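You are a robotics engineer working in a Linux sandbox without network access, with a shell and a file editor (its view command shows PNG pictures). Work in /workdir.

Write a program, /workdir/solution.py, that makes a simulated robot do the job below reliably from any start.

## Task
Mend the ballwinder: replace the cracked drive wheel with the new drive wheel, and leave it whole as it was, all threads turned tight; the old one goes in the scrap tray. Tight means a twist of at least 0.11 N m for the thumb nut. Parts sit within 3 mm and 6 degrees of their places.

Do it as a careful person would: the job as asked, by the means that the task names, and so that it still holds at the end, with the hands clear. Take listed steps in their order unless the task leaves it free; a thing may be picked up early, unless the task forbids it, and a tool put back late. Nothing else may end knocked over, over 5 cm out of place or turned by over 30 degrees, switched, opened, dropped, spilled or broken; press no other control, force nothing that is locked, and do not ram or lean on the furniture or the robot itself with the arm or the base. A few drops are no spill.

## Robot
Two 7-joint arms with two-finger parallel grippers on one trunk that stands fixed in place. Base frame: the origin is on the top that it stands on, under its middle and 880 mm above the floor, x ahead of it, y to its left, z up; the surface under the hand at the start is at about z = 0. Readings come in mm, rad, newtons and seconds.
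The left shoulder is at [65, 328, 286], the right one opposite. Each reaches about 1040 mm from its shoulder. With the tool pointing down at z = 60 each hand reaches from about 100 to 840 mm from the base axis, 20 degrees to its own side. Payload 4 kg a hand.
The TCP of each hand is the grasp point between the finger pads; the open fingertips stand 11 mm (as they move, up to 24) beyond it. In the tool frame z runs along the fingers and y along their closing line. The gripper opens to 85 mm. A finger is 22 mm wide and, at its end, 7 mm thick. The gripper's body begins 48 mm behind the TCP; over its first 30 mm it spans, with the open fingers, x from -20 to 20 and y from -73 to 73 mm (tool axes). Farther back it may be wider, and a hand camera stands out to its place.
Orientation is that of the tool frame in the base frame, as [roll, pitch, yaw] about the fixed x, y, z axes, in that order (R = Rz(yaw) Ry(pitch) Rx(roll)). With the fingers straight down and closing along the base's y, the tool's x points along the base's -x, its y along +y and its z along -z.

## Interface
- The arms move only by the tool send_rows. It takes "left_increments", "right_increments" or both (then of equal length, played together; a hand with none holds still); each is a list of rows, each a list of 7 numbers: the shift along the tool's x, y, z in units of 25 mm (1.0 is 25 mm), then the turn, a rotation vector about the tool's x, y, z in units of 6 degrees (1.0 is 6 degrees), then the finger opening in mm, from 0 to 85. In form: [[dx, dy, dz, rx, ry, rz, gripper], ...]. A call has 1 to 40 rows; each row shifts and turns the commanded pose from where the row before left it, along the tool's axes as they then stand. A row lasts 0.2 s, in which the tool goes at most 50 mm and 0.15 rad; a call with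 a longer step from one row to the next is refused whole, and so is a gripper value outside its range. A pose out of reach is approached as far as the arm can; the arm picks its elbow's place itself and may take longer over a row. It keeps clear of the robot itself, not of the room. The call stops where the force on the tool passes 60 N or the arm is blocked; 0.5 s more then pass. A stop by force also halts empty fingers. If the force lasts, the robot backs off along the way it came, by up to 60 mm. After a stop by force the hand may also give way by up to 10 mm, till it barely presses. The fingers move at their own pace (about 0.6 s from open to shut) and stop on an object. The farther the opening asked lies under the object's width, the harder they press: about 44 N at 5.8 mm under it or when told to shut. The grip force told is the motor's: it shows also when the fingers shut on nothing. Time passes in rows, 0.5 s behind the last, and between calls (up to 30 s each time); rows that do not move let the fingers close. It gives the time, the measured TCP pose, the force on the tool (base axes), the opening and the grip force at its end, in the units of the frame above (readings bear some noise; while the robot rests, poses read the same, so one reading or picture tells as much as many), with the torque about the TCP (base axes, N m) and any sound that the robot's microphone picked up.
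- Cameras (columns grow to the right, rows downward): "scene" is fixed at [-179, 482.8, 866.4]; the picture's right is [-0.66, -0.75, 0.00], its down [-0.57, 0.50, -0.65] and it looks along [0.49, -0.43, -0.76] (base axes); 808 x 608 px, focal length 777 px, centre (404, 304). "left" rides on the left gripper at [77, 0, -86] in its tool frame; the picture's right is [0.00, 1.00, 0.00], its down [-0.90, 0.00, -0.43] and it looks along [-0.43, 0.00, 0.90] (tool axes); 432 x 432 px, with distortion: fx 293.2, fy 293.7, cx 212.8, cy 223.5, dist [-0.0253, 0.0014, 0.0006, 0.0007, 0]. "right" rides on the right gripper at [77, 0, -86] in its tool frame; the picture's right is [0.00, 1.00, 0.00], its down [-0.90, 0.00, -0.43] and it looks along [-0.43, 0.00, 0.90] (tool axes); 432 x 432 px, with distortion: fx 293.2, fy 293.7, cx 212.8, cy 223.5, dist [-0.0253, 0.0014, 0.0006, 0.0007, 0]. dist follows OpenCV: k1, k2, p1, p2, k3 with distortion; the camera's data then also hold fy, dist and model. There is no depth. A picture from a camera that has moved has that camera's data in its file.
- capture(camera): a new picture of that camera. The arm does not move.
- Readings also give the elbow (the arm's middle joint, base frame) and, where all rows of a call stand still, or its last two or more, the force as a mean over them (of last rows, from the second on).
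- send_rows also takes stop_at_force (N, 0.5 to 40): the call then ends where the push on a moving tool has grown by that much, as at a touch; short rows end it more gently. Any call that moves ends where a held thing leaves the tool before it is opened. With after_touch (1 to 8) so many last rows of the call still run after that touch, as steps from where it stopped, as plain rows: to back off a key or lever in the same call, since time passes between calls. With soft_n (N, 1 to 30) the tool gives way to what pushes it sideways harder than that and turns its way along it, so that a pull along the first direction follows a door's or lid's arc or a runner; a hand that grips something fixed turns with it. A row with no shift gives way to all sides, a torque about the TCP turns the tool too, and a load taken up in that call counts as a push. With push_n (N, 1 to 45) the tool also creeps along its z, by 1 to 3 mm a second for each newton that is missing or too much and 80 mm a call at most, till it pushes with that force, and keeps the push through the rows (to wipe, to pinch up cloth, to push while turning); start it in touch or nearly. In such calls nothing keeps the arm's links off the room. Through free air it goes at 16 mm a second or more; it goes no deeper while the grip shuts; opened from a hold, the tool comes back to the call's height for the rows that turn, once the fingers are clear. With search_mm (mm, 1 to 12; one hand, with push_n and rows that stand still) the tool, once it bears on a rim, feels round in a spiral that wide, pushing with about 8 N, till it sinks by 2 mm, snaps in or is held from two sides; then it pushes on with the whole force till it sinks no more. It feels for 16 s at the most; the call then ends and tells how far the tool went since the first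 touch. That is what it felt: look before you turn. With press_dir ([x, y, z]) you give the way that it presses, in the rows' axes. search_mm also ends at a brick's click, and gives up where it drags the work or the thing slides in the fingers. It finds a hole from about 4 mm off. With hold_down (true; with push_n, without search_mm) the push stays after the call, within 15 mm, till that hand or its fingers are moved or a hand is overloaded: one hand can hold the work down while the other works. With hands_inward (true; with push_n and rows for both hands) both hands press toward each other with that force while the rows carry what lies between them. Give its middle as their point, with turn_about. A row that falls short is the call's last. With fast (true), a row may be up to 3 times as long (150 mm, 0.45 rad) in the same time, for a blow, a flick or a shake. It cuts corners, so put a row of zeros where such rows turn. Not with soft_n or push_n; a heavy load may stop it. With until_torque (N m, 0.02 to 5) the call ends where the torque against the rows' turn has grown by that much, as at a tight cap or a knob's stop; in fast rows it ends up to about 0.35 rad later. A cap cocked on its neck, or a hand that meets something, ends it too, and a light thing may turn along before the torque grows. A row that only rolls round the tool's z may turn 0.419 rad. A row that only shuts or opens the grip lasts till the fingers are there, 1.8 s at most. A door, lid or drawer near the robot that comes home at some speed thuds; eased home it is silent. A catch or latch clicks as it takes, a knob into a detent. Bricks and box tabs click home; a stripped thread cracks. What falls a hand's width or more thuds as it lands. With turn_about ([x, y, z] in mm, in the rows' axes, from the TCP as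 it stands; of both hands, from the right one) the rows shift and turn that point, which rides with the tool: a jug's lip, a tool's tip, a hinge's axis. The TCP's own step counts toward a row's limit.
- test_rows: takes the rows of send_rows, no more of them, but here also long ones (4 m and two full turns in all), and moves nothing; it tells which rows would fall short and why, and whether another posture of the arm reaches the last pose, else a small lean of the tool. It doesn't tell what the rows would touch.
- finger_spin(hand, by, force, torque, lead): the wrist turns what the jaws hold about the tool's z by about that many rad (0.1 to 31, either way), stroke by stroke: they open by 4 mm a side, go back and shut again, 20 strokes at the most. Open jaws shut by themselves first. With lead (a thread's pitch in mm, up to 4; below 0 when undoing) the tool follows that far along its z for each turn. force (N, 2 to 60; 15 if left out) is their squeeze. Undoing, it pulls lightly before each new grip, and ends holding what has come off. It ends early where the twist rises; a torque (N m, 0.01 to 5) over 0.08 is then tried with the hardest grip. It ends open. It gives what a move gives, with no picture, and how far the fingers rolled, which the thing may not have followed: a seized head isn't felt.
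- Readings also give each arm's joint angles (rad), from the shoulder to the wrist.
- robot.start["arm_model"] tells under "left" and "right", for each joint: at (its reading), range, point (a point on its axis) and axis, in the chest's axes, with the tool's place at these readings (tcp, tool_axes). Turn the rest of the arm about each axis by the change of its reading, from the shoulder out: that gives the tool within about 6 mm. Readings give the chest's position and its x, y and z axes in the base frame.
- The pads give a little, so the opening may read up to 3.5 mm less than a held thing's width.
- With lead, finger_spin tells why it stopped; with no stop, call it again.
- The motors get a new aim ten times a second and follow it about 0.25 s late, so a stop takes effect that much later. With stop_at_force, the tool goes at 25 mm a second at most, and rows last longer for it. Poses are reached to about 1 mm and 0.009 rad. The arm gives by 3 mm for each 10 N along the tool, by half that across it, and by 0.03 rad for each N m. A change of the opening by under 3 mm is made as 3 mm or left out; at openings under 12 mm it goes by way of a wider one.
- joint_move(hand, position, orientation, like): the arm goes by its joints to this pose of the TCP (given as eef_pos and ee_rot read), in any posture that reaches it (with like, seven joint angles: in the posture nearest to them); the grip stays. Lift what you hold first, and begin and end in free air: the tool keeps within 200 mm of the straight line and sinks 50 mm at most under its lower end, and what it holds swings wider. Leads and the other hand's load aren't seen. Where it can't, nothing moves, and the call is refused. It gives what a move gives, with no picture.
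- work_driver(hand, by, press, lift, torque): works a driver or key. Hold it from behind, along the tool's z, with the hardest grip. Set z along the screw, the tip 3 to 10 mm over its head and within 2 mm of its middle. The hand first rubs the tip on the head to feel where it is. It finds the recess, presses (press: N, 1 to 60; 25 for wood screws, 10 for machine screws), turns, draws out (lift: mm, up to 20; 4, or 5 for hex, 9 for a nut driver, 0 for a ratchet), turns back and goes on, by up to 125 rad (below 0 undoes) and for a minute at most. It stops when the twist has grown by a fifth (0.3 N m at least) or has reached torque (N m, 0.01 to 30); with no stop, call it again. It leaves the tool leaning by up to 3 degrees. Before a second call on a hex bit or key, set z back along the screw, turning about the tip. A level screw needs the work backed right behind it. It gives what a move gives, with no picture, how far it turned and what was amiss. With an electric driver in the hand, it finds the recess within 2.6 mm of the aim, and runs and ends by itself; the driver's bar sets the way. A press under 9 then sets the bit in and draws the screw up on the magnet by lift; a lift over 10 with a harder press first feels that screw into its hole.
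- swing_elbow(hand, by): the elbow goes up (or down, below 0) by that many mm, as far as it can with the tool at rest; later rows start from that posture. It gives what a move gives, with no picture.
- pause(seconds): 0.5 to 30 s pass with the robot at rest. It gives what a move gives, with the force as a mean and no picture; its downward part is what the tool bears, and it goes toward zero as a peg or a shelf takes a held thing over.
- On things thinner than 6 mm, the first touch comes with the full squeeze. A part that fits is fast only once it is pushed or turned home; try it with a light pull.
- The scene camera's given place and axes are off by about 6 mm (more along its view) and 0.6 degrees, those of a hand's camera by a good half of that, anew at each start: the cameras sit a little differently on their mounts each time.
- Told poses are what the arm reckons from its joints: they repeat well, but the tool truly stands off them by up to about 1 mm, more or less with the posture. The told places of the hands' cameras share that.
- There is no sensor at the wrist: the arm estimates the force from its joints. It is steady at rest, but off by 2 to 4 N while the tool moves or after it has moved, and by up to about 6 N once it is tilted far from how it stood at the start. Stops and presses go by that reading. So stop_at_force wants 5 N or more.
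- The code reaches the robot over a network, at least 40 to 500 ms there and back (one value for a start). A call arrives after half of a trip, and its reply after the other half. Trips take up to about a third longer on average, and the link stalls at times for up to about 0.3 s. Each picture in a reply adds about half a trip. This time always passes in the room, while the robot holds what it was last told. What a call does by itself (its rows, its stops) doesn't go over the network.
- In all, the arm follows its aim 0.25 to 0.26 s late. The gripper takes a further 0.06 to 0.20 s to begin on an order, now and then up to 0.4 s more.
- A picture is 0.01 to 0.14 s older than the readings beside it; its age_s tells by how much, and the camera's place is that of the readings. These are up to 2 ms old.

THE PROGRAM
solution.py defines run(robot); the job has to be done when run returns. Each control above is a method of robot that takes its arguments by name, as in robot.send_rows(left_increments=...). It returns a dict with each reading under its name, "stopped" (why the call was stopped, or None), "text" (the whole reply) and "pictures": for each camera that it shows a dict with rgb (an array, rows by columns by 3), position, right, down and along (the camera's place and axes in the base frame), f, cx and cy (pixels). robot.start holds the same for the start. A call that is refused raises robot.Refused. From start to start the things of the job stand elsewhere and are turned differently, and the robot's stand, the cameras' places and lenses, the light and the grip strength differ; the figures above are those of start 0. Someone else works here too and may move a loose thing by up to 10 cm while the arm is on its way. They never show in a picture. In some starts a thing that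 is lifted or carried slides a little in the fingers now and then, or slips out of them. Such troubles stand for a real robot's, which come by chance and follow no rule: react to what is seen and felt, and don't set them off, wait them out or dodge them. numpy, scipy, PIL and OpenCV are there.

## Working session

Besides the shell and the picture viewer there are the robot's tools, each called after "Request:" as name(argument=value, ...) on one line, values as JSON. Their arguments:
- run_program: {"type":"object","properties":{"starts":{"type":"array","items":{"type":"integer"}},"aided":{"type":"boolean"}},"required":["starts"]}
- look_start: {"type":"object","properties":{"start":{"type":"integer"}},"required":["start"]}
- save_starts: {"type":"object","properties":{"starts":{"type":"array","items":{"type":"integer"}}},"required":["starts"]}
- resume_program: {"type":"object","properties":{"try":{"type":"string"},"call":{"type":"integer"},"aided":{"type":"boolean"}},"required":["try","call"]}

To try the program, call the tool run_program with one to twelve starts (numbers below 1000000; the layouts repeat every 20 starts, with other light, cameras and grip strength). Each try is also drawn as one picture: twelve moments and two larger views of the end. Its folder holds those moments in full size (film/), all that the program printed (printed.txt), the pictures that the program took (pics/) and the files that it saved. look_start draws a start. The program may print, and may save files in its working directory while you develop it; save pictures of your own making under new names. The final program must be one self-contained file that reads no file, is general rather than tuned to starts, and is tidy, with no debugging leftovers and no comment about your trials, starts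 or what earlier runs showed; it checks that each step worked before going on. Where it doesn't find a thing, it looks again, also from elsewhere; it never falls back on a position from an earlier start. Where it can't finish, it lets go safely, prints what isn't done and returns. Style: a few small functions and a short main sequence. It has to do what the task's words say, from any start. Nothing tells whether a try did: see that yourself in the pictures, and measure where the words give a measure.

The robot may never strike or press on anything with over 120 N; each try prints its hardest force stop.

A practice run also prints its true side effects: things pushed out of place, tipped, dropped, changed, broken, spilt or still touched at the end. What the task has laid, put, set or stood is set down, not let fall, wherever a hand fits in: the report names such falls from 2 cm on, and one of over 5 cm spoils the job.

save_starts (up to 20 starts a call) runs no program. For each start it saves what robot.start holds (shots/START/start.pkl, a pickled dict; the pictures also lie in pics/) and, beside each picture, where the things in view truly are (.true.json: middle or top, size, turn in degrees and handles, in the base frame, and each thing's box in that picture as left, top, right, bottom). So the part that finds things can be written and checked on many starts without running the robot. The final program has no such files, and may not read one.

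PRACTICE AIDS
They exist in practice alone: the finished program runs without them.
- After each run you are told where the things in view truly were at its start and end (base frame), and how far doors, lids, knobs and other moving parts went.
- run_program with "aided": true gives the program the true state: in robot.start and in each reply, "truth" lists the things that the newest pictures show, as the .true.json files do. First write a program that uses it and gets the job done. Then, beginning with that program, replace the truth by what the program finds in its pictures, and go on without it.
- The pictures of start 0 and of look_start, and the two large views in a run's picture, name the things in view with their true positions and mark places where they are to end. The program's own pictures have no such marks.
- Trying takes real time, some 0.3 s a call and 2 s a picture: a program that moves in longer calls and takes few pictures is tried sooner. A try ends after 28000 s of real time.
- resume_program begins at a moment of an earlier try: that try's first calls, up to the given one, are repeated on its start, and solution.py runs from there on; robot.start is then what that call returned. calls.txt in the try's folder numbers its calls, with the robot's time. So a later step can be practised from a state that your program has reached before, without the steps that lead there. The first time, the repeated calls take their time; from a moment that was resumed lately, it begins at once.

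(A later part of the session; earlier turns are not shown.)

```bash
cd /workdir && cat build.sh && cat src/z_dev.py && cat src/f_job.py
```

```text
#!/bin/bash
cd /workdir
if [ "$1" = final ]; then cat src/[a-f]_*.py > solution.py; else cat src/[a-f]_*.py src/z_dev.py > solution.py; fi
python3 -m py_compile solution.py && wc -l solution.py


# ================= development only
import pickle, traceback
np.set_printoptions(precision=1, suppress=True, linewidth=200)
TN = {"base": "ballwinder base", "scrap tray": "scrap tray", "cracked wheel": "cracked drive wheel", "new wheel": "drive wheel",
      "bridge": "winder bridge", "cone": "winder cone", "crank": "winder crank", "thumb nut": "thumb nut"}
CEN = {"base": (35, 0, 59.5), "scrap tray": (0, 0, 13), "cracked wheel": (0, 0, 13), "new wheel": (0, 0, 13), "bridge": (0, 0, 5),
       "cone": (0, 0, 45), "crank": (16.8, 0, 25), "thumb nut": (0, 0, 11.5)}
DEV = dict(n=0, truth={}, log=open("log.txt", "w"))
def log(*a):
    print(*a, file=DEV["log"], flush=True)
def err(thing, where=None):
    t = DEV["truth"].get(TN[thing.name]); where = thing.pose if where is None else where
    if t is None or where is None: return "?"
    e = apply(where, CEN[thing.name]) - t["centre"]
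    y = " yaw%+.1f" % ((yaw_of(where) - t["yaw"] + thing.repeat / 4) % (min(thing.repeat, 180)) - thing.repeat / 4) if thing.repeat else ""
    return "err%s%s%s" % (e, y, " TILT%d" % t["tilt"] if t["tilt"] > 2 else "")
def _look(self):
    r = self.robot.capture(camera=self.side)
    view = View(r["pictures"][self.side], self.tool, float(self.read("gripper_width")), self.mount)
    DEV["truth"] = {t["name"]: t for t in r.get("truth", []) if "centre" in t}
    DEV["n"] += 1
    pickle.dump(dict(self.reading, pictures=r["pictures"], truth=r.get("truth", []), mount=self.mount.correction.copy(), told=self.mount.told,
                     poses={t.name: t.pose for t in self.bench.things}, load=self.load and self.load.name), open("v%03d.pkl" % DEV["n"], "wb"))
    return view
Hand.look = _look
def wrap(name, after):
    f = globals()[name]
    def g(*a, **k):
        r = f(*a, **k)
        log("%5.0f v%03d %s" % (a[0].reading["time"], DEV["n"], name), *after(r, *a, **k))
        return r
    globals()[name] = g
_fit_pose = fit_pose
def fit_pose(*a, **k):
    r = _fit_pose(*a, **k); DEV["share"] = r[1]; return r
wrap("glimpse", lambda r, h, t, v: (t.name, "%.2f" % DEV["share"], err(t)))
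wrap("find", lambda r, h, t, *a: (t.name, err(t, r)))
wrap("empty_hand", lambda r, h: ())
wrap("calibrate", lambda r, h, v, ts: (np.round(h.mount.correction * (1, 1, 1, 10, 10, 10), 1), err(ts[0])))
wrap("measure_winder", lambda r, h: (err(h.bench.crank),))
wrap("check_hold", lambda r, h: (h.load.name, "old", err(h.load, h.note[2]), "new " + err(h.load) if h.note[2] is not h.load.pose else "", "step", h.note[0], "%.2f" % h.note[1], "w", h.read("gripper_width"), h.read("gripper_force")))
wrap("lower_onto_seat", lambda r, h, d: ("base", err(h.bench.base, h.note2[0]), "%.2f" % h.note2[1], "end", h.load.pose[:3, 3] - h.bench.seat_of(h.load)[:3, 3], h.read("contact_force")))
_send = Hand.send
def send(self, rows, **o):
    r = _send(self, rows, **o)
    t = [l for l in self.reading["text"].splitlines() if "heard" in l or "short" in l or "left the" in l]
    if t or (r and "as much as was asked" not in r): log("%5.0f     send" % self.reading["time"], t, r)
    return r
Hand.send = send
_run = run
def run(robot):
    try: _run(robot)
    except Exception:
        print(traceback.format_exc()[-500:])
    for n, t in DEV["truth"].items():
        if n in TN.values(): log("END", n, t["centre"], t["yaw"], t["tilt"], t["foot_top_z"])
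_print = print
def print(*a):
    log("   >>", *a)
    if "Once more" in str(a[0]) or "Error" in str(a[0]) or "Stuck" in str(a[0]) or "Mishap" in str(a[0]): _print(*a)
# ---------------------------------------------------------------- finding the things

SURE = 0.5  # the share of an outline that has to be met for a thing to count as seen


def easy_yaw(hand):
    """The tool's yaw for round things and for looking round."""
    return -100 if hand.side == "right" else 70


def is_wheel(hand, thing):
    return thing in (hand.bench.old_wheel, hand.bench.new_wheel)


def glimpse(hand, thing, view):
    """Is the thing about where it is believed to be? If so, its pose is brought up to date."""
    where, share = fit_pose([view], thing.shape, thing.pose, hand.bench.around(thing))
    if share >= SURE:
        thing.pose = where
    return share >= SURE


def sightings(bench, thing, view, near):
    """Where the picture may show the thing: on the board, on its seat or in the tray."""
    others = bench.around(thing)
    fits = [fit for fit in search(view, thing.shape, near, others, 150, thing.repeat)
            if bench.overlap(fit[0][None, :3, 3], 0, thing) < 5 or thing is bench.base]
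    if thing.seat is not None:
        for height in (0, 6) if thing is bench.nut else (0,):
            seat = shifted(bench.seat_of(thing), z=height)
            fits += [fit for fit in search(view, thing.shape, seat, others, 0, thing.repeat)
                     if apart(fit[0], seat) < 3]
        if bench.tray.pose is not None and thing is not bench.new_wheel:
            floor = upright(*bench.tray.pose[:2, 3], BOARD + TRAY_FLOOR, yaw_of(near))
            if thing is bench.old_wheel or not bench.old_wheel.pose[2, 3] < BOARD + 10:
                fits += search(view, thing.shape, floor, bench.around(thing, bench.tray), 70, thing.repeat)
    return fits


def find(hand, thing, near):
    """Look for a thing from above, first near the given pose, then from elsewhere."""
    for x, y in ((0, 0), (0, -110), (0, 110), (-90, 0), (90, 0)):
        guess = upright(near[0, 3] + x, near[1, 3] + y, BOARD, yaw_of(near))
        distance = hand.bearing(guess)[1]
        stand = hand.shoulder + (guess[:2, 3] - hand.shoulder) * np.clip(distance, 240, 630) / distance
        hand.opening = 85
        view = hand.look_from((*stand, 290), easy_yaw(hand))
        where, share = max(sightings(hand.bench, thing, view, guess), key=lambda fit: fit[1], default=(guess, 0))
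        if share >= 0.7:
            return where
    raise Stuck(f"the {thing.name} is nowhere to be seen")


def check_base(hand, view):
    """Make sure that the winder still stands where it is believed to."""
    bench = hand.bench
    where, share = fit_pose([view], bench.base.shape, bench.base.pose, bench.around(bench.base))
    hand.note2 = (where, share)
    if share < 0.35 or apart(where, bench.base.pose) > 4:
        raise Mishap("the winder is not seen where it stood")


def calibrate(hand, views, things):
    """Fit the camera's mount together with the place of a group of things seen from several sides."""
    anchor, still = things[0].pose, hand.bench.around(*things)

    def scene(values):
        hand.mount.correction[:] = values[:6]
        motion = nudged(anchor, np.r_[values[6:8], 0, 0, 0, values[8]]) @ inverse(anchor)
        group = [(thing.shape, motion @ thing.pose) for thing in things]
        return [(shape, where, still + [other for other in group if other[0] is not shape])
                for shape, where in group]

    values, share = adjust(views, scene, (7, 7, 7, 1, 1, 1, 25, 25, 8), (10, 7, 5, 3, 2))
    for thing, (_, where, _) in zip(things, scene(values)):
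        thing.pose = where
    if share < 0.75:
        hand.mount.correction[:] = 0
        raise Mishap(f"the {hand.side} camera's pictures of the {things[0].name} do not agree")


def spot_winder(hand):
    """Find the whole winder, by its cone and then by the things under it."""
    bench = hand.bench
    parts = [bench.old_wheel, bench.bridge, bench.cone]
    to_post = pose((-POST, 0, 0))
    whole = [Piece(apply(to_post @ seat, piece.points), piece.shade) for shape, seat in
             [(bench.base.shape, pose())] + [(part.shape, part.seat) for part in parts]
             for piece in shape if piece.shade != "hole"]
    for x, y in ((280, 0), (300, 150), (300, -200), (430, 0)):
        view = hand.look_from((x, y, 340), -90, 25)
        cone, _ = search(view, bench.cone.shape, upright(x, y + 50, BOARD + bench.cone.seat[2, 3]), [], 260, 0)[0]
        where, share = search(view, whole, upright(*cone[:2, 3], BOARD), [], 8, 360)[0]
        if share >= 0.7:
            bench.base.pose = where @ to_post
            for part in parts + [bench.nut]:
                part.pose = bench.seat_of(part)
            return view
    raise Stuck("the ballwinder is nowhere to be seen")


def measure_winder(hand):
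    """Find the winder, calibrate the camera on it, and note how the crank points."""
    bench = hand.bench
    views = [spot_winder(hand)]
    x, y = bench.base.pose[:2, 3]
    views += [hand.look_from((x + dx, y + dy, z), yaw) for dx, dy, z, yaw in
              ((15, -10, 215, -10), (0, 10, 230, -90), (-10, -10, 205, -170))]
    calibrate(hand, views, [bench.base, bench.old_wheel, bench.bridge, bench.cone, bench.nut])
    crank, others = bench.crank, bench.around(bench.crank)
    seen, _ = search(views[2], crank.shape, bench.seat_of(crank), others, 0, 360)[0]
    crank.pose, share = fit_pose(views, crank.shape, upright(*bench.seat_of(crank)[:3, 3], yaw_of(seen)),
                                 others, (0.01, 0.01, 0.01, 0.01, 0.01, 6))
    if share < 0.5:
        raise Mishap("the crank is not to be seen on the winder")
    crank.seat = inverse(bench.base.pose) @ crank.pose
    bench.board = bench.base.pose


def measure_new_wheel(hand):
    """Find the new wheel and calibrate the camera on it."""
    wheel = hand.bench.new_wheel
    wheel.pose = find(hand, wheel, hand.bench.board @ upright(290, -60))
    x, y = wheel.pose[:2, 3]
    away = hand.bearing(wheel.pose)[0]
    views = [hand.look_from((x + 30, y, z), away + yaw) for z, yaw in ((220, 220), (200, 130), (180, 40))]
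    calibrate(hand, views, [wheel])


# ---------------------------------------------------------------- handling the parts

def grasp_pose(hand, thing, destination):
    """The tool pose to grip the thing with: the one with most room among those that the arm likes."""
    pinch = apply(thing.pose, thing.pinch)
    tilt = 0
    if thing.repeat:
        yaws = yaw_of(thing.pose) + np.arange(0, 360, thing.repeat)
        yaws = sorted(yaws, key=lambda yaw: abs(wrapped(yaw - easy_yaw(hand))))[:1]
    elif is_wheel(hand, thing):
        nearest = min(hand.bearing(thing.pose)[1], hand.bearing(destination)[1])
        tilt = np.clip((275 - nearest) / 4, 0, 28)
        yaws = hand.bearing(thing.pose)[0] + hand.sign * np.array([45, 25, 65])
    else:
        yaws = easy_yaw(hand) + np.array([0, -25, 25, -50, 50, -75, 75, 100])
    tools = [pointing_down(pinch, yaw, tilt) @ pose((0, 0, -FINGERTIP)) for yaw in yaws]
    body = hand_points(thing.width + 14)
    overlaps = hand.bench.overlap(np.array([apply(tool, body) for tool in tools]), 4, thing)
    return tools[int(np.argmin(np.maximum(overlaps, 0)))]


def holding(hand, thing):
    return abs(hand.read("gripper_width") - thing.width) < 3.5


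def reach_for(hand, thing, destination):
    """Bring the open fingers round the thing, going by fresh pictures of it."""
    hand.opening = thing.width + 14
    above = grasp_pose(hand, thing, destination)
    hand.travel(shifted(above, z=thing.clearance))
    if not glimpse(hand, thing, hand.look()):
        raise Mishap(f"the {thing.name} was not where it had been")
    grasp = grasp_pose(hand, thing, destination)
    hand.move(shifted(grasp, z=hand.tool[2, 3] - grasp[2, 3]))
    if hand.move(grasp, stride=10, stop_at_force=9):
        raise Mishap(f"the fingers met something on their way down to the {thing.name}")
    hand.settle(grasp)
    if not glimpse(hand, thing, hand.look()) or apart(grasp, grasp_pose(hand, thing, destination)) > 3:
        raise Mishap(f"the {thing.name} is not between the fingers")


def close_on(hand, thing):
    hand.fingers(0)
    if not holding(hand, thing):
        raise Mishap(f"the fingers missed the {thing.name}")
    glimpse(hand, thing, hand.look())
    hand.load, hand.hold = thing, inverse(hand.tool) @ thing.pose


def check_hold(hand):
    """Make sure that the load is still in the fingers, and see how it sits there now."""
    thing, view = hand.load, hand.look()
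    if not holding(hand, thing):
        raise Mishap(f"the {thing.name} slipped out of the fingers")
    pivot = view.tool @ pose((0, 0, FINGERTIP - 6))
    relative = inverse(pivot) @ thing.pose

    def scene(step):
        return [(thing.shape, pivot @ pose(step[:3], step[3:]) @ relative, ())]

    step, share = adjust([view], scene, (1.5, 0.3, 0.7, 0.2, 1.5, 0.7), (10, 6, 4, 2.5))
    hand.note = (step, share, thing.pose)
    if share > SURE and np.linalg.norm(step / (1, 1, 2, 2, 2, 2)) > 1.5:
        thing.pose = scene(step)[0][1]
        hand.hold = inverse(hand.tool) @ thing.pose
    return view


def tool_for(hand, where):
    """The tool pose that puts the load there. A round thing gets the turn that suits the arm."""
    thing, tool = hand.load, where @ inverse(hand.hold)
    wanted = hand.bearing(where)[0] + hand.sign * 45 if is_wheel(hand, thing) else easy_yaw(hand)
    turn = 0 if thing.repeat else wrapped(wanted + 180 - yaw_of(tool))
    return where @ upright(yaw=turn) @ inverse(hand.hold)


def release(hand):
    """Open the fingers and draw them up clear of the thing."""
    thing, hand.load = hand.load, None
    hand.fingers(thing.width + 14)
    hand.rise(thing.clearance)


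def put_down(hand, where):
    """Set the load down on a level place."""
    thing = hand.load
    hand.travel(tool_for(hand, shifted(where, z=18)))
    check_hold(hand)
    touched = hand.move(tool_for(hand, shifted(where, z=-6)), stride=5, stop_at_force=6)
    if not touched or thing.pose[2, 3] > where[2, 3] + 5:
        raise Mishap(f"the {thing.name} did not come to stand where it should")
    thing.pose = upright(*thing.pose[:2, 3], where[2, 3], yaw_of(thing.pose))
    release(hand)
    if not glimpse(hand, thing, hand.look()):
        raise Mishap(f"the {thing.name} is not seen where it was set down")


def draw_up(hand):
    """Draw the load straight up: off the spindle or the post, or clear of the board."""
    bench, thing = hand.bench, hand.load
    height = max(BOARD + 98 - thing.pose[2, 3], 0) if bench.on_winder(thing) else 20
    if hand.rise(height, stride=5, stop_at_force=22 if thing is bench.cone else 14):
        raise Mishap(f"the {thing.name} did not come up with the fingers")


def pick_up(hand, thing, destination):
    if thing is hand.bench.nut and hand.bench.on_winder(thing):
        undo_nut(hand)
    else:
        reach_for(hand, thing, destination)
        close_on(hand, thing)
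    draw_up(hand)
    check_hold(hand)


def lower_onto_seat(hand, depth):
    """Thread the load over the spindle or the post, down to the given height above its seat."""
    bench, thing = hand.bench, hand.load
    hand.travel(tool_for(hand, shifted(bench.seat_of(thing), z=98 - thing.seat[2, 3])))
    check_base(hand, check_hold(hand))
    seat = bench.seat_of(thing)
    above = tool_for(hand, shifted(seat, z=92 - thing.seat[2, 3]))
    hand.move(above)
    hand.settle(above)
    hand.rise(seat[2, 3] + depth - 5 - thing.pose[2, 3], stride=5, stop_at_force=7)
    if not holding(hand, thing):
        raise Mishap(f"the {thing.name} slipped out of the fingers")
    if thing.pose[2, 3] > seat[2, 3] + depth + 2.5:
        print("searching", thing.name, thing.pose[2, 3] - seat[2, 3])
        hand.send([[0, 0, 0, 0, 0, 0, 0]] * 5, push_n=10, search_mm=4, press_dir=(-hand.tool[2, :3]).tolist())
        print(hand.reading["text"].splitlines()[-1])
    if thing.pose[2, 3] > seat[2, 3] + depth + 2.5:
        raise Mishap(f"the {thing.name} does not go down onto its seat")


def mount(hand, thing):
    bench = hand.bench
    pick_up(hand, thing, bench.seat_of(thing))
    lower_onto_seat(hand, 1.5 if thing is bench.cone else 0)
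    if thing is bench.cone:
        hand.heard = ""
        hand.send([[0, 0, 0, 0, 0, 0, 0]] * 12, push_n=32)
        print("cone", hand.heard, thing.pose[2, 3], hand.read("contact_force"))
        hand.rise(3)
    seat = bench.seat_of(thing)
    thing.pose = upright(*seat[:3, 3], yaw_of(thing.pose))
    release(hand)
    if not glimpse(hand, thing, hand.look()) or apart(thing.pose, seat) > 2.5:
        raise Mishap(f"the {thing.name} is not seen on its seat")


# ---------------------------------------------------------------- the thumb nut

STROKE = 96  # the fingers swing this far between the crank's knob and the cone


def roll(angle, opening, follow=0.0):
    """Rows that turn the tool about its own axis; above 0 they tighten."""
    count = int(abs(angle) / 24.01) + 1
    return [[0, 0, follow * angle / 360 / count / 25, 0, 0, angle / count / 6, opening]] * count


def stroke_start(bench, way, height):
    """The tool pose round the nut from which a stroke begins; way is 1 to tighten and -1 to undo."""
    behind = yaw_of(bench.base.pose) + 180
    middle = behind + wrapped(yaw_of(bench.seat_of(bench.crank)) - behind) / 2
    x, y, z = apply(bench.seat_of(bench.nut), bench.nut.pinch)
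    return pointing_down((x, y, z + height + FINGERTIP), middle + way * STROKE / 2)


def undo_nut(hand):
    """Unscrew the nut; it ends in the fingers, clear of the thread."""
    bench, nut = hand.bench, hand.bench.nut
    hand.opening = gap = nut.width + 8
    stroke = [[0, 0, 0, 0, 0, 0, 0]] + roll(-STROKE, 0, PITCH) + [[0, 0, 0, 0, 0, 0, gap]] + roll(STROKE, gap)
    first = nut.pose[2, 3] - bench.seat_of(nut)[2, 3]
    start = stroke_start(bench, -1, first)
    hand.travel(shifted(start, z=45))
    check_base(hand, hand.look())
    if hand.move(start, stride=10, stop_at_force=9):
        raise Mishap("the fingers met something on their way down to the thumb nut")
    for strokes in range(4, 60, 4):
        hand.settle(start)
        hand.send(stroke * 4)
        risen = min(first + strokes * STROKE / 360 * PITCH, 7)
        start = stroke_start(bench, -1, risen)
        hand.fingers(0)
        if not holding(hand, nut):
            raise Mishap("the fingers missed the thumb nut")
        before = hand.tool
        hand.rise(5, stride=2)
        if hand.tool[2, 3] - before[2, 3] > 2.2:
            nut.pose = shifted(bench.seat_of(nut), z=risen)
            hand.load, hand.hold = nut, inverse(before) @ nut.pose
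            nut.pose = hand.tool @ hand.hold
            bench.strokes = max(bench.strokes, strokes)
            return
        hand.send([[0, 0, 5 / 25, 0, 0, 0, 0], [0, 0, 0, 0, 0, 0, gap]])
        hand.opening = gap
    raise Stuck("the thumb nut does not come off")


def twist_felt(hand, opening):
    """The mean torque on the tool over a few small steps of tightening."""
    hand.fingers(opening)
    readings = []
    for _ in range(12):
        hand.send(roll(3, opening))
        readings.append(hand.read("ft_torque")[2])
    return np.mean(readings[2:])


def fit_nut(hand, nut):
    """Set the nut on the end of the thread, screw it down, and test how tight it is."""
    bench, strokes = hand.bench, hand.bench.strokes
    pick_up(hand, nut, bench.seat_of(nut))
    lower_onto_seat(hand, 6.3)
    gap, height = nut.width + 8, nut.pose[2, 3] - bench.seat_of(nut)[2, 3]
    hand.load = None
    for stroke in range(1, 2 * strokes):
        hand.fingers(gap)
        start = stroke_start(bench, 1, max(height, 0))
        hand.move(start)
        hand.settle(start)
        hand.fingers(0)
        stopped = hand.send(roll(STROKE, 0, PITCH), until_torque=0.3)
        height -= STROKE / 360 * PITCH
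        if stopped or (stroke >= strokes + 2 and stroke % 3 == 0):
            hand.fingers(gap)
            hand.move(start)
            free = twist_felt(hand, gap)
            hand.move(start)
            twist = twist_felt(hand, 0) - free
            print("stroke", stroke, stopped, "twist", twist, free)
            if twist > 0.17:
                hand.fingers(gap)
                nut.pose = bench.seat_of(nut)
                hand.rise(55)
                return
    raise Stuck("the thumb nut does not get tight")


# ---------------------------------------------------------------- the job

def parking_place(bench, thing):
    """A free place on the board in front of the winder."""
    along = {bench.cone: -150, bench.nut: -85, bench.crank: 0, bench.bridge: 90}.get(thing, 280)
    return bench.board @ upright(along, -145 if along < 200 else -60, 0, 180 if thing is bench.crank else 0)


def park(hand, thing):
    place = parking_place(hand.bench, thing)
    pick_up(hand, thing, place)
    put_down(hand, place)


def scrap(hand, thing):
    tray = hand.bench.tray
    tray.pose = find(hand, tray, hand.bench.board @ upright(-280, -100))
    pick_up(hand, thing, tray.pose)
    put_down(hand, shifted(tray.pose, z=TRAY_FLOOR))


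def empty_hand(hand):
    """After a mishap: set down what is still held, open the fingers and draw them up."""
    bench, thing = hand.bench, hand.load
    if thing and holding(hand, thing):
        draw_up(hand)
        put_down(hand, shifted(bench.tray.pose, z=TRAY_FLOOR) if thing is bench.old_wheel else parking_place(bench, thing))
        return
    hand.load = None
    hand.fingers(max(hand.opening, 42))
    hand.rise(max(0, 150 - hand.tool[2, 3]), stride=20)


def persist(step, hand, thing):
    """Carry out a step on a thing; after a mishap find the thing anew and begin the step again."""
    for _ in range(6):
        try:
            return step(hand, thing)
        except Mishap as mishap:
            print(f"Once more: {mishap}.")
        empty_hand(hand)
        thing.pose = find(hand, thing, thing.pose)
    raise Stuck(f"the {thing.name} could not be handled")


def run(robot):
    bench = Bench()
    bench.strokes = 0
    left, right = Hand(robot, bench, "left"), Hand(robot, bench, "right")
    left.unwind(pointing_down((340, 450, 330), 70, 20), [-0.4, 0.2, 0, 1.6, 0, 1.3, 2.2])
    right.unwind(pointing_down((280, 0, 340), -90, 25), [1.0, 0.3, 0, 1.5, 0, 1.3, 0.6])
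    measure_winder(right)
    for thing in (bench.nut, bench.crank, bench.cone, bench.bridge):
        persist(park, right, thing)
    persist(scrap, right, bench.old_wheel)
    right.travel(pointing_down((350, -330, 300), -90))
    measure_new_wheel(left)
    persist(mount, left, bench.new_wheel)
    left.travel(pointing_down((340, 450, 330), 70))
    for thing in (bench.bridge, bench.cone, bench.crank):
        persist(mount, right, thing)
    persist(fit_nut, right, bench.nut)
    right.travel(shifted(right.tool, z=80))
    right.look()
```

```bash
cd /workdir && cat src/a_head.py src/b_shapes.py src/e_hand.py
```

```text
"""Mend the ballwinder: strip it, scrap the cracked wheel, fit the new one, build it up again.

Lengths are in mm and angles in degrees. A pose is a 4 x 4 matrix. A part's own frame has its
origin at the foot of the bore that goes over the spindle or the post, and its z along that bore.
"""
from collections import namedtuple

import cv2
import numpy as np
from scipy.spatial.transform import Rotation


# ---------------------------------------------------------------- poses

def pose(xyz=(0, 0, 0), turn=(0, 0, 0)):
    """The pose with this origin and this rotation vector."""
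    matrix = np.eye(4)
    matrix[:3, :3] = cv2.Rodrigues(np.radians(np.array(turn, float)))[0]
    matrix[:3, 3] = xyz
    return matrix


def upright(x=0, y=0, z=0, yaw=0):
    return pose((x, y, z), (0, 0, yaw))


def nudged(matrix, step):
    """The pose shifted by step[:3] and turned by step[3:] about its origin, in the outer axes."""
    result = matrix.copy()
    result[:3, :3] = pose(turn=step[3:])[:3, :3] @ matrix[:3, :3]
    result[:3, 3] += step[:3]
    return result


def shifted(matrix, x=0, y=0, z=0):
    return pose((x, y, z)) @ matrix


def inverse(matrix):
    return np.linalg.inv(matrix)


def apply(matrix, points):
    return np.asarray(points, float) @ matrix[:3, :3].T + matrix[:3, 3]


def yaw_of(matrix):
    return np.degrees(np.arctan2(matrix[1, 0], matrix[0, 0]))


def tilt_of(matrix):
    return np.degrees(np.arccos(np.clip(matrix[2, 2], -1, 1)))


def turn_between(first, second):
    """The rotation vector, in the first pose's axes, that leads to the second."""
    return Rotation.from_matrix(first[:3, :3].T @ second[:3, :3]).as_rotvec(degrees=True)


def apart(first, second):
    return np.linalg.norm(first[:2, 3] - second[:2, 3])


def wrapped(angle):
    return (angle + 180) % 360 - 180


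def pointing_down(xyz, yaw, tilt=0):
    """A tool pose with the fingers down; the camera stands on the side opposite to yaw."""
    return upright(*xyz, yaw) @ pose(turn=(0, 180 + tilt, 0))


# ---------------------------------------------------------------- shapes

Piece = namedtuple("Piece", "points shade")  # a convex solid, and the shade that it stands out in


def lathe(*profile, x=0, y=0):
    """Points round an upright axis, from (radius, height) pairs."""
    rings = []
    for radius, z in profile:
        angle = np.linspace(0, 2 * np.pi, 64 if radius > 20 else 32, endpoint=False)
        rings.append(np.c_[x + radius * np.cos(angle), y + radius * np.sin(angle), 0 * angle + z])
    return np.vstack(rings)


def slab(first, last, z0, z1):
    """Points round a plate along x. Each end is given as (x, half width, radius of its corners)."""
    points = np.vstack([lathe((corner, 0), x=x + inward * corner, y=side * (half - corner))
                        for (x, half, corner), inward in ((first, 1), (last, -1)) for side in (-1, 1)])
    rim = points[cv2.convexHull(points[:, :2].astype(np.float32), returnPoints=False).ravel(), :2]
    return np.vstack([np.c_[rim, np.full(len(rim), z)] for z in (z0, z1)])


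BOARD = 12        # height of the repair board's face
TRAY_FLOOR = 4    # above the board
POST = 77         # from the spindle to the cone's post
PITCH = 1.0       # of the spindle's thread
FINGERTIP = 23.5  # how far the closed fingers reach beyond the TCP


class Thing:
    """A thing of the job: its shape, how it is gripped, its seat on the base, and where it is now."""

    def __init__(self, name, shape, repeat=0, seat=None, pinch=None, width=0):
        self.name, self.shape, self.seat, self.width = name, shape, seat, width
        self.repeat = repeat  # the turn after which it looks the same; 0 for a round thing
        self.pinch = pinch    # where the fingertips go, in its own frame
        self.pose = None

    @property
    def clearance(self):
        """How far the hand rises from its grip to be clear of the thing and to have a good view of it."""
        return max(55, max(piece.points[:, 2].max() for piece in self.shape) - self.pinch[2] + 15)


def wheel(name):
    return Thing(name, [Piece(lathe((59.1, 11.9)), "light"), Piece(lathe((5.3, 26)), "hole"),
                        Piece(lathe((65, 0), (65, 11)), None), Piece(lathe((15, 0), (15, 26)), None)],
                 seat=upright(z=26), pinch=(0, 0, 13), width=29.3)


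class Bench:
    """All the things of the job."""

    def __init__(self):
        self.base = Thing("base", [
            Piece(slab((-80, 72, 22), (150, 72, 22), 5.5, 18), "green"),
            Piece(lathe((5, 20), (5, 75), (3, 88)), None),
            Piece(lathe((12, 20), (12, 52), x=POST), None),
            Piece(lathe((5, 52), (5, 88), x=POST), None),
            Piece(lathe((13, 20), (13, 119), x=130, y=50), None)], repeat=360)
        self.tray = Thing("scrap tray", [
            Piece(np.vstack([slab((-86, 86, 10), (86, 86, 10), 0, 1),
                             slab((-90, 90, 12), (90, 90, 12), 23, 26)]), "red")], repeat=90)
        self.old_wheel, self.new_wheel = wheel("cracked wheel"), wheel("new wheel")
        self.bridge = Thing("bridge", [
            Piece(slab((-56.2, 15.8, 14.5), (56.4, 15.8, 9.5), 0, 10), "green"),
            Piece(lathe((5.3, 10), x=-POST / 2), "hole"), Piece(lathe((5.3, 10), x=POST / 2), "hole")],
            repeat=180, seat=upright(POST / 2, 0, 52), pinch=(0, 0, 2), width=32)
        self.cone = Thing("cone", [
            Piece(lathe((29.3, 1.6), (29.3, 4.3)), "red"),
            Piece(lathe((15.8, 10), (12.6, 84.7), (8.9, 90)), "red")],
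            seat=upright(POST, 0, 62), pinch=(0, 0, 42), width=29.2)
        self.crank = Thing("crank", [
            Piece(slab((-12.1, 11.4, 6), (45.6, 8.1, 6.5), 0, 12), "dark"),
            Piece(lathe((5.2, 12), (8.2, 41.7), (6.6, 50), x=37.2), "yellow"),
            Piece(lathe((5.3, 11.7)), "hole")],
            repeat=360, seat=upright(z=62), pinch=(23, 0, 3), width=20.3)
        self.nut = Thing("thumb nut", [
            Piece(lathe((14, 14), (14, 22.9)), "yellow"),
            Piece(lathe((7, 0), (7, 14)), "yellow")],
            seat=upright(z=75), pinch=(0, 0, 11), width=28)
        self.things = [self.base, self.tray, self.old_wheel, self.new_wheel,
                       self.bridge, self.cone, self.crank, self.nut]

    def around(self, *left_out):
        """The shapes and poses of the things whose place is known."""
        return [(thing.shape, thing.pose) for thing in self.things
                if thing.pose is not None and thing not in left_out]

    def seat_of(self, thing):
        return self.base.pose @ thing.seat

    def on_winder(self, thing):
        return thing.seat is not None and thing.pose is not None and apart(thing.pose, self.seat_of(thing)) < 6

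    def move_base(self, where):
        """Take a new pose of the base for true, for the parts on it as well."""
        motion = where @ inverse(self.base.pose)
        for thing in [thing for thing in self.things if self.on_winder(thing)] + [self.base]:
            thing.pose = motion @ thing.pose

    def overlap(self, points, margin, *left_out):
        """How far the deepest of the points (sets x points x 3) lies under the tops of the things."""
        cell, corner = 2, np.array([-100, -800])
        tops = np.full((800, 450), BOARD, np.float32)
        solids = [apply(where, piece.points) for shape, where in self.around(*left_out) for piece in shape]
        for solid in sorted(solids, key=lambda solid: solid[:, 2].max()):
            cells = np.round((solid[:, :2] - corner) / cell).astype(np.int32)
            cv2.fillConvexPoly(tops, cv2.convexHull(cells), float(solid[:, 2].max()))
        tops = cv2.dilate(tops, cv2.getStructuringElement(cv2.MORPH_ELLIPSE, (margin + 1, margin + 1)))
        cells = np.clip(np.round((points[..., :2] - corner) / cell).astype(int), 0, (449, 799))
        return np.max(tops[cells[..., 1], cells[..., 0]] - points[..., 2], axis=-1)


# ---------------------------------------------------------------- moving

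class Mishap(Exception):
    """A step did not work out; it can be tried again."""


class Stuck(Exception):
    """The job cannot go on."""


def pose_along(start, goal, share):
    between = start @ pose(turn=turn_between(start, goal) * share)
    between[:3, 3] += (goal[:3, 3] - start[:3, 3]) * share
    return between


def rows_between(start, goal, opening, stride=45):
    shift, turn = goal[:3, 3] - start[:3, 3], turn_between(start, goal)
    count = int(max(np.linalg.norm(shift) / stride, np.linalg.norm(turn) / 8.3)) + 1
    return [[*(pose_along(start, goal, index / count)[:3, :3].T @ shift / count / 25),
             *(turn / count / 6), opening] for index in range(count)]


def hand_points(opening):
    """Points on the underside of the fingers, the gripper's body and the camera, in the tool frame."""
    body = [(x, y, -48) for x in (-20, 0, 20) for y in np.linspace(-73, 73, 11)]
    wrist = [(x, y, -78) for x in (-45, -30, 30, 45) for y in np.linspace(-45, 45, 7)]
    camera = [(x, y, -68) for x in (55, 70, 85, 100) for y in np.linspace(-24, 24, 5)]
    return np.vstack([*finger_solids(opening), body, wrist, camera])


class Hand:
    """One arm with its gripper and camera."""

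    def __init__(self, robot, bench, side):
        self.robot, self.bench, self.side = robot, bench, side
        self.sign = 1 if side == "left" else -1
        self.shoulder = np.array([60, 330 * self.sign])
        self.reading, self.heard = robot.start, ""
        self.opening = 85
        self.mount = Mount(robot.start["pictures"][side], self.tool)
        self.load = None  # the thing in the fingers
        self.hold = None  # its pose in the tool frame

    def read(self, name):
        return np.asarray(self.reading[f"{self.side}_{name}"], float)

    @property
    def tool(self):
        where = pose(self.read("eef_pos"))
        where[:3, :3] = Rotation.from_euler("xyz", self.read("ee_rot")).as_matrix()
        return where

    def bearing(self, where):
        """Direction and distance of a pose from the shoulder."""
        x, y = where[:2, 3] - self.shoulder
        return np.degrees(np.arctan2(y, x)), np.hypot(x, y)

    def wrist_angle(self, tool):
        """About where the last joint stands at this tool pose, from the middle of its range."""
        return wrapped(yaw_of(tool) - self.bearing(tool)[0])

    def send(self, rows, **options):
        """Play the rows; returns why they were stopped, or None."""
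        for first in range(0, len(rows), 40):
            batch = [[float(value) for value in row] for row in rows[first:first + 40]]
            self.reading = self.robot.send_rows(**{self.side + "_increments": batch}, **options)
            self.heard += "".join(line for line in self.reading["text"].splitlines() if "heard" in line)
            if self.load:
                self.load.pose = self.tool @ self.hold
            if self.reading["stopped"]:
                break
        return self.reading["stopped"]

    def move(self, *goals, stride=45, **options):
        stops = [self.tool, *goals]
        return self.send([row for start, goal in zip(stops, stops[1:])
                          for row in rows_between(start, goal, self.opening, stride)], **options)

    def rise(self, height, **options):
        return self.move(shifted(self.tool, z=height), **options)

    def settle(self, goal):
        """Work off what the arm's friction leaves between the tool and its goal."""
        for _ in range(3):
            if np.linalg.norm(goal[:3, 3] - self.tool[:3, 3]) < 0.45:
                break
            self.move(pose_along(self.tool, goal, 0.7))

    def fingers(self, opening):
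        self.opening = opening
        self.send([[0, 0, 0, 0, 0, 0, opening]])

    def travel(self, goal):
        """Go to a pose: straight up as far as needed to clear the things, across, and straight down."""
        start = self.tool
        swing = self.wrist_angle(goal) - self.wrist_angle(start)
        way = [start, goal]
        if abs(swing) > 140:
            middle = pointing_down((start[:3, 3] + goal[:3, 3]) / 2, 0)
            yaw = self.bearing(middle)[0] + 180 + self.wrist_angle(start) + swing / 2
            way.insert(1, pointing_down(middle[:3, 3], yaw))
        body = hand_points(self.load.width if self.load else max(self.opening, self.read("gripper_width")))
        if self.load:
            body = np.vstack([body] + [apply(self.hold, piece.points) for piece in self.load.shape])
        swept = [pose_along(a, b, share) for a, b in zip(way, way[1:]) for share in np.linspace(0, 1, 40)]
        points = np.array([apply(shifted(where, z=-where[2, 3]), body) for where in swept])
        height = self.bench.overlap(points, 10, self.load).max() + 10
        way = [shifted(where, z=max(0, height - where[2, 3])) for where in way]
        if self.move(*way, goal) or np.linalg.norm(goal[:3, 3] - self.tool[:3, 3]) > 40:
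            raise Mishap(f"the {self.side} hand did not get where it was sent")

    def unwind(self, goal, like):
        """Bring the arm into the posture that it works in."""
        self.rise(max(0, 400 - self.tool[2, 3]))
        high = shifted(goal, z=400 - goal[2, 3])
        try:
            self.reading = self.robot.joint_move(
                hand=self.side, position=high[:3, 3].tolist(), like=like,
                orientation=Rotation.from_matrix(high[:3, :3]).as_euler("xyz").tolist())
        except self.robot.Refused:
            self.move(high)
        self.move(goal)

    def look(self):
        picture = self.robot.capture(camera=self.side)["pictures"][self.side]
        return View(picture, self.tool, float(self.read("gripper_width")), self.mount)

    def look_from(self, xyz, yaw, tilt=0):
        self.travel(pointing_down(xyz, yaw, tilt))
        return self.look()
```

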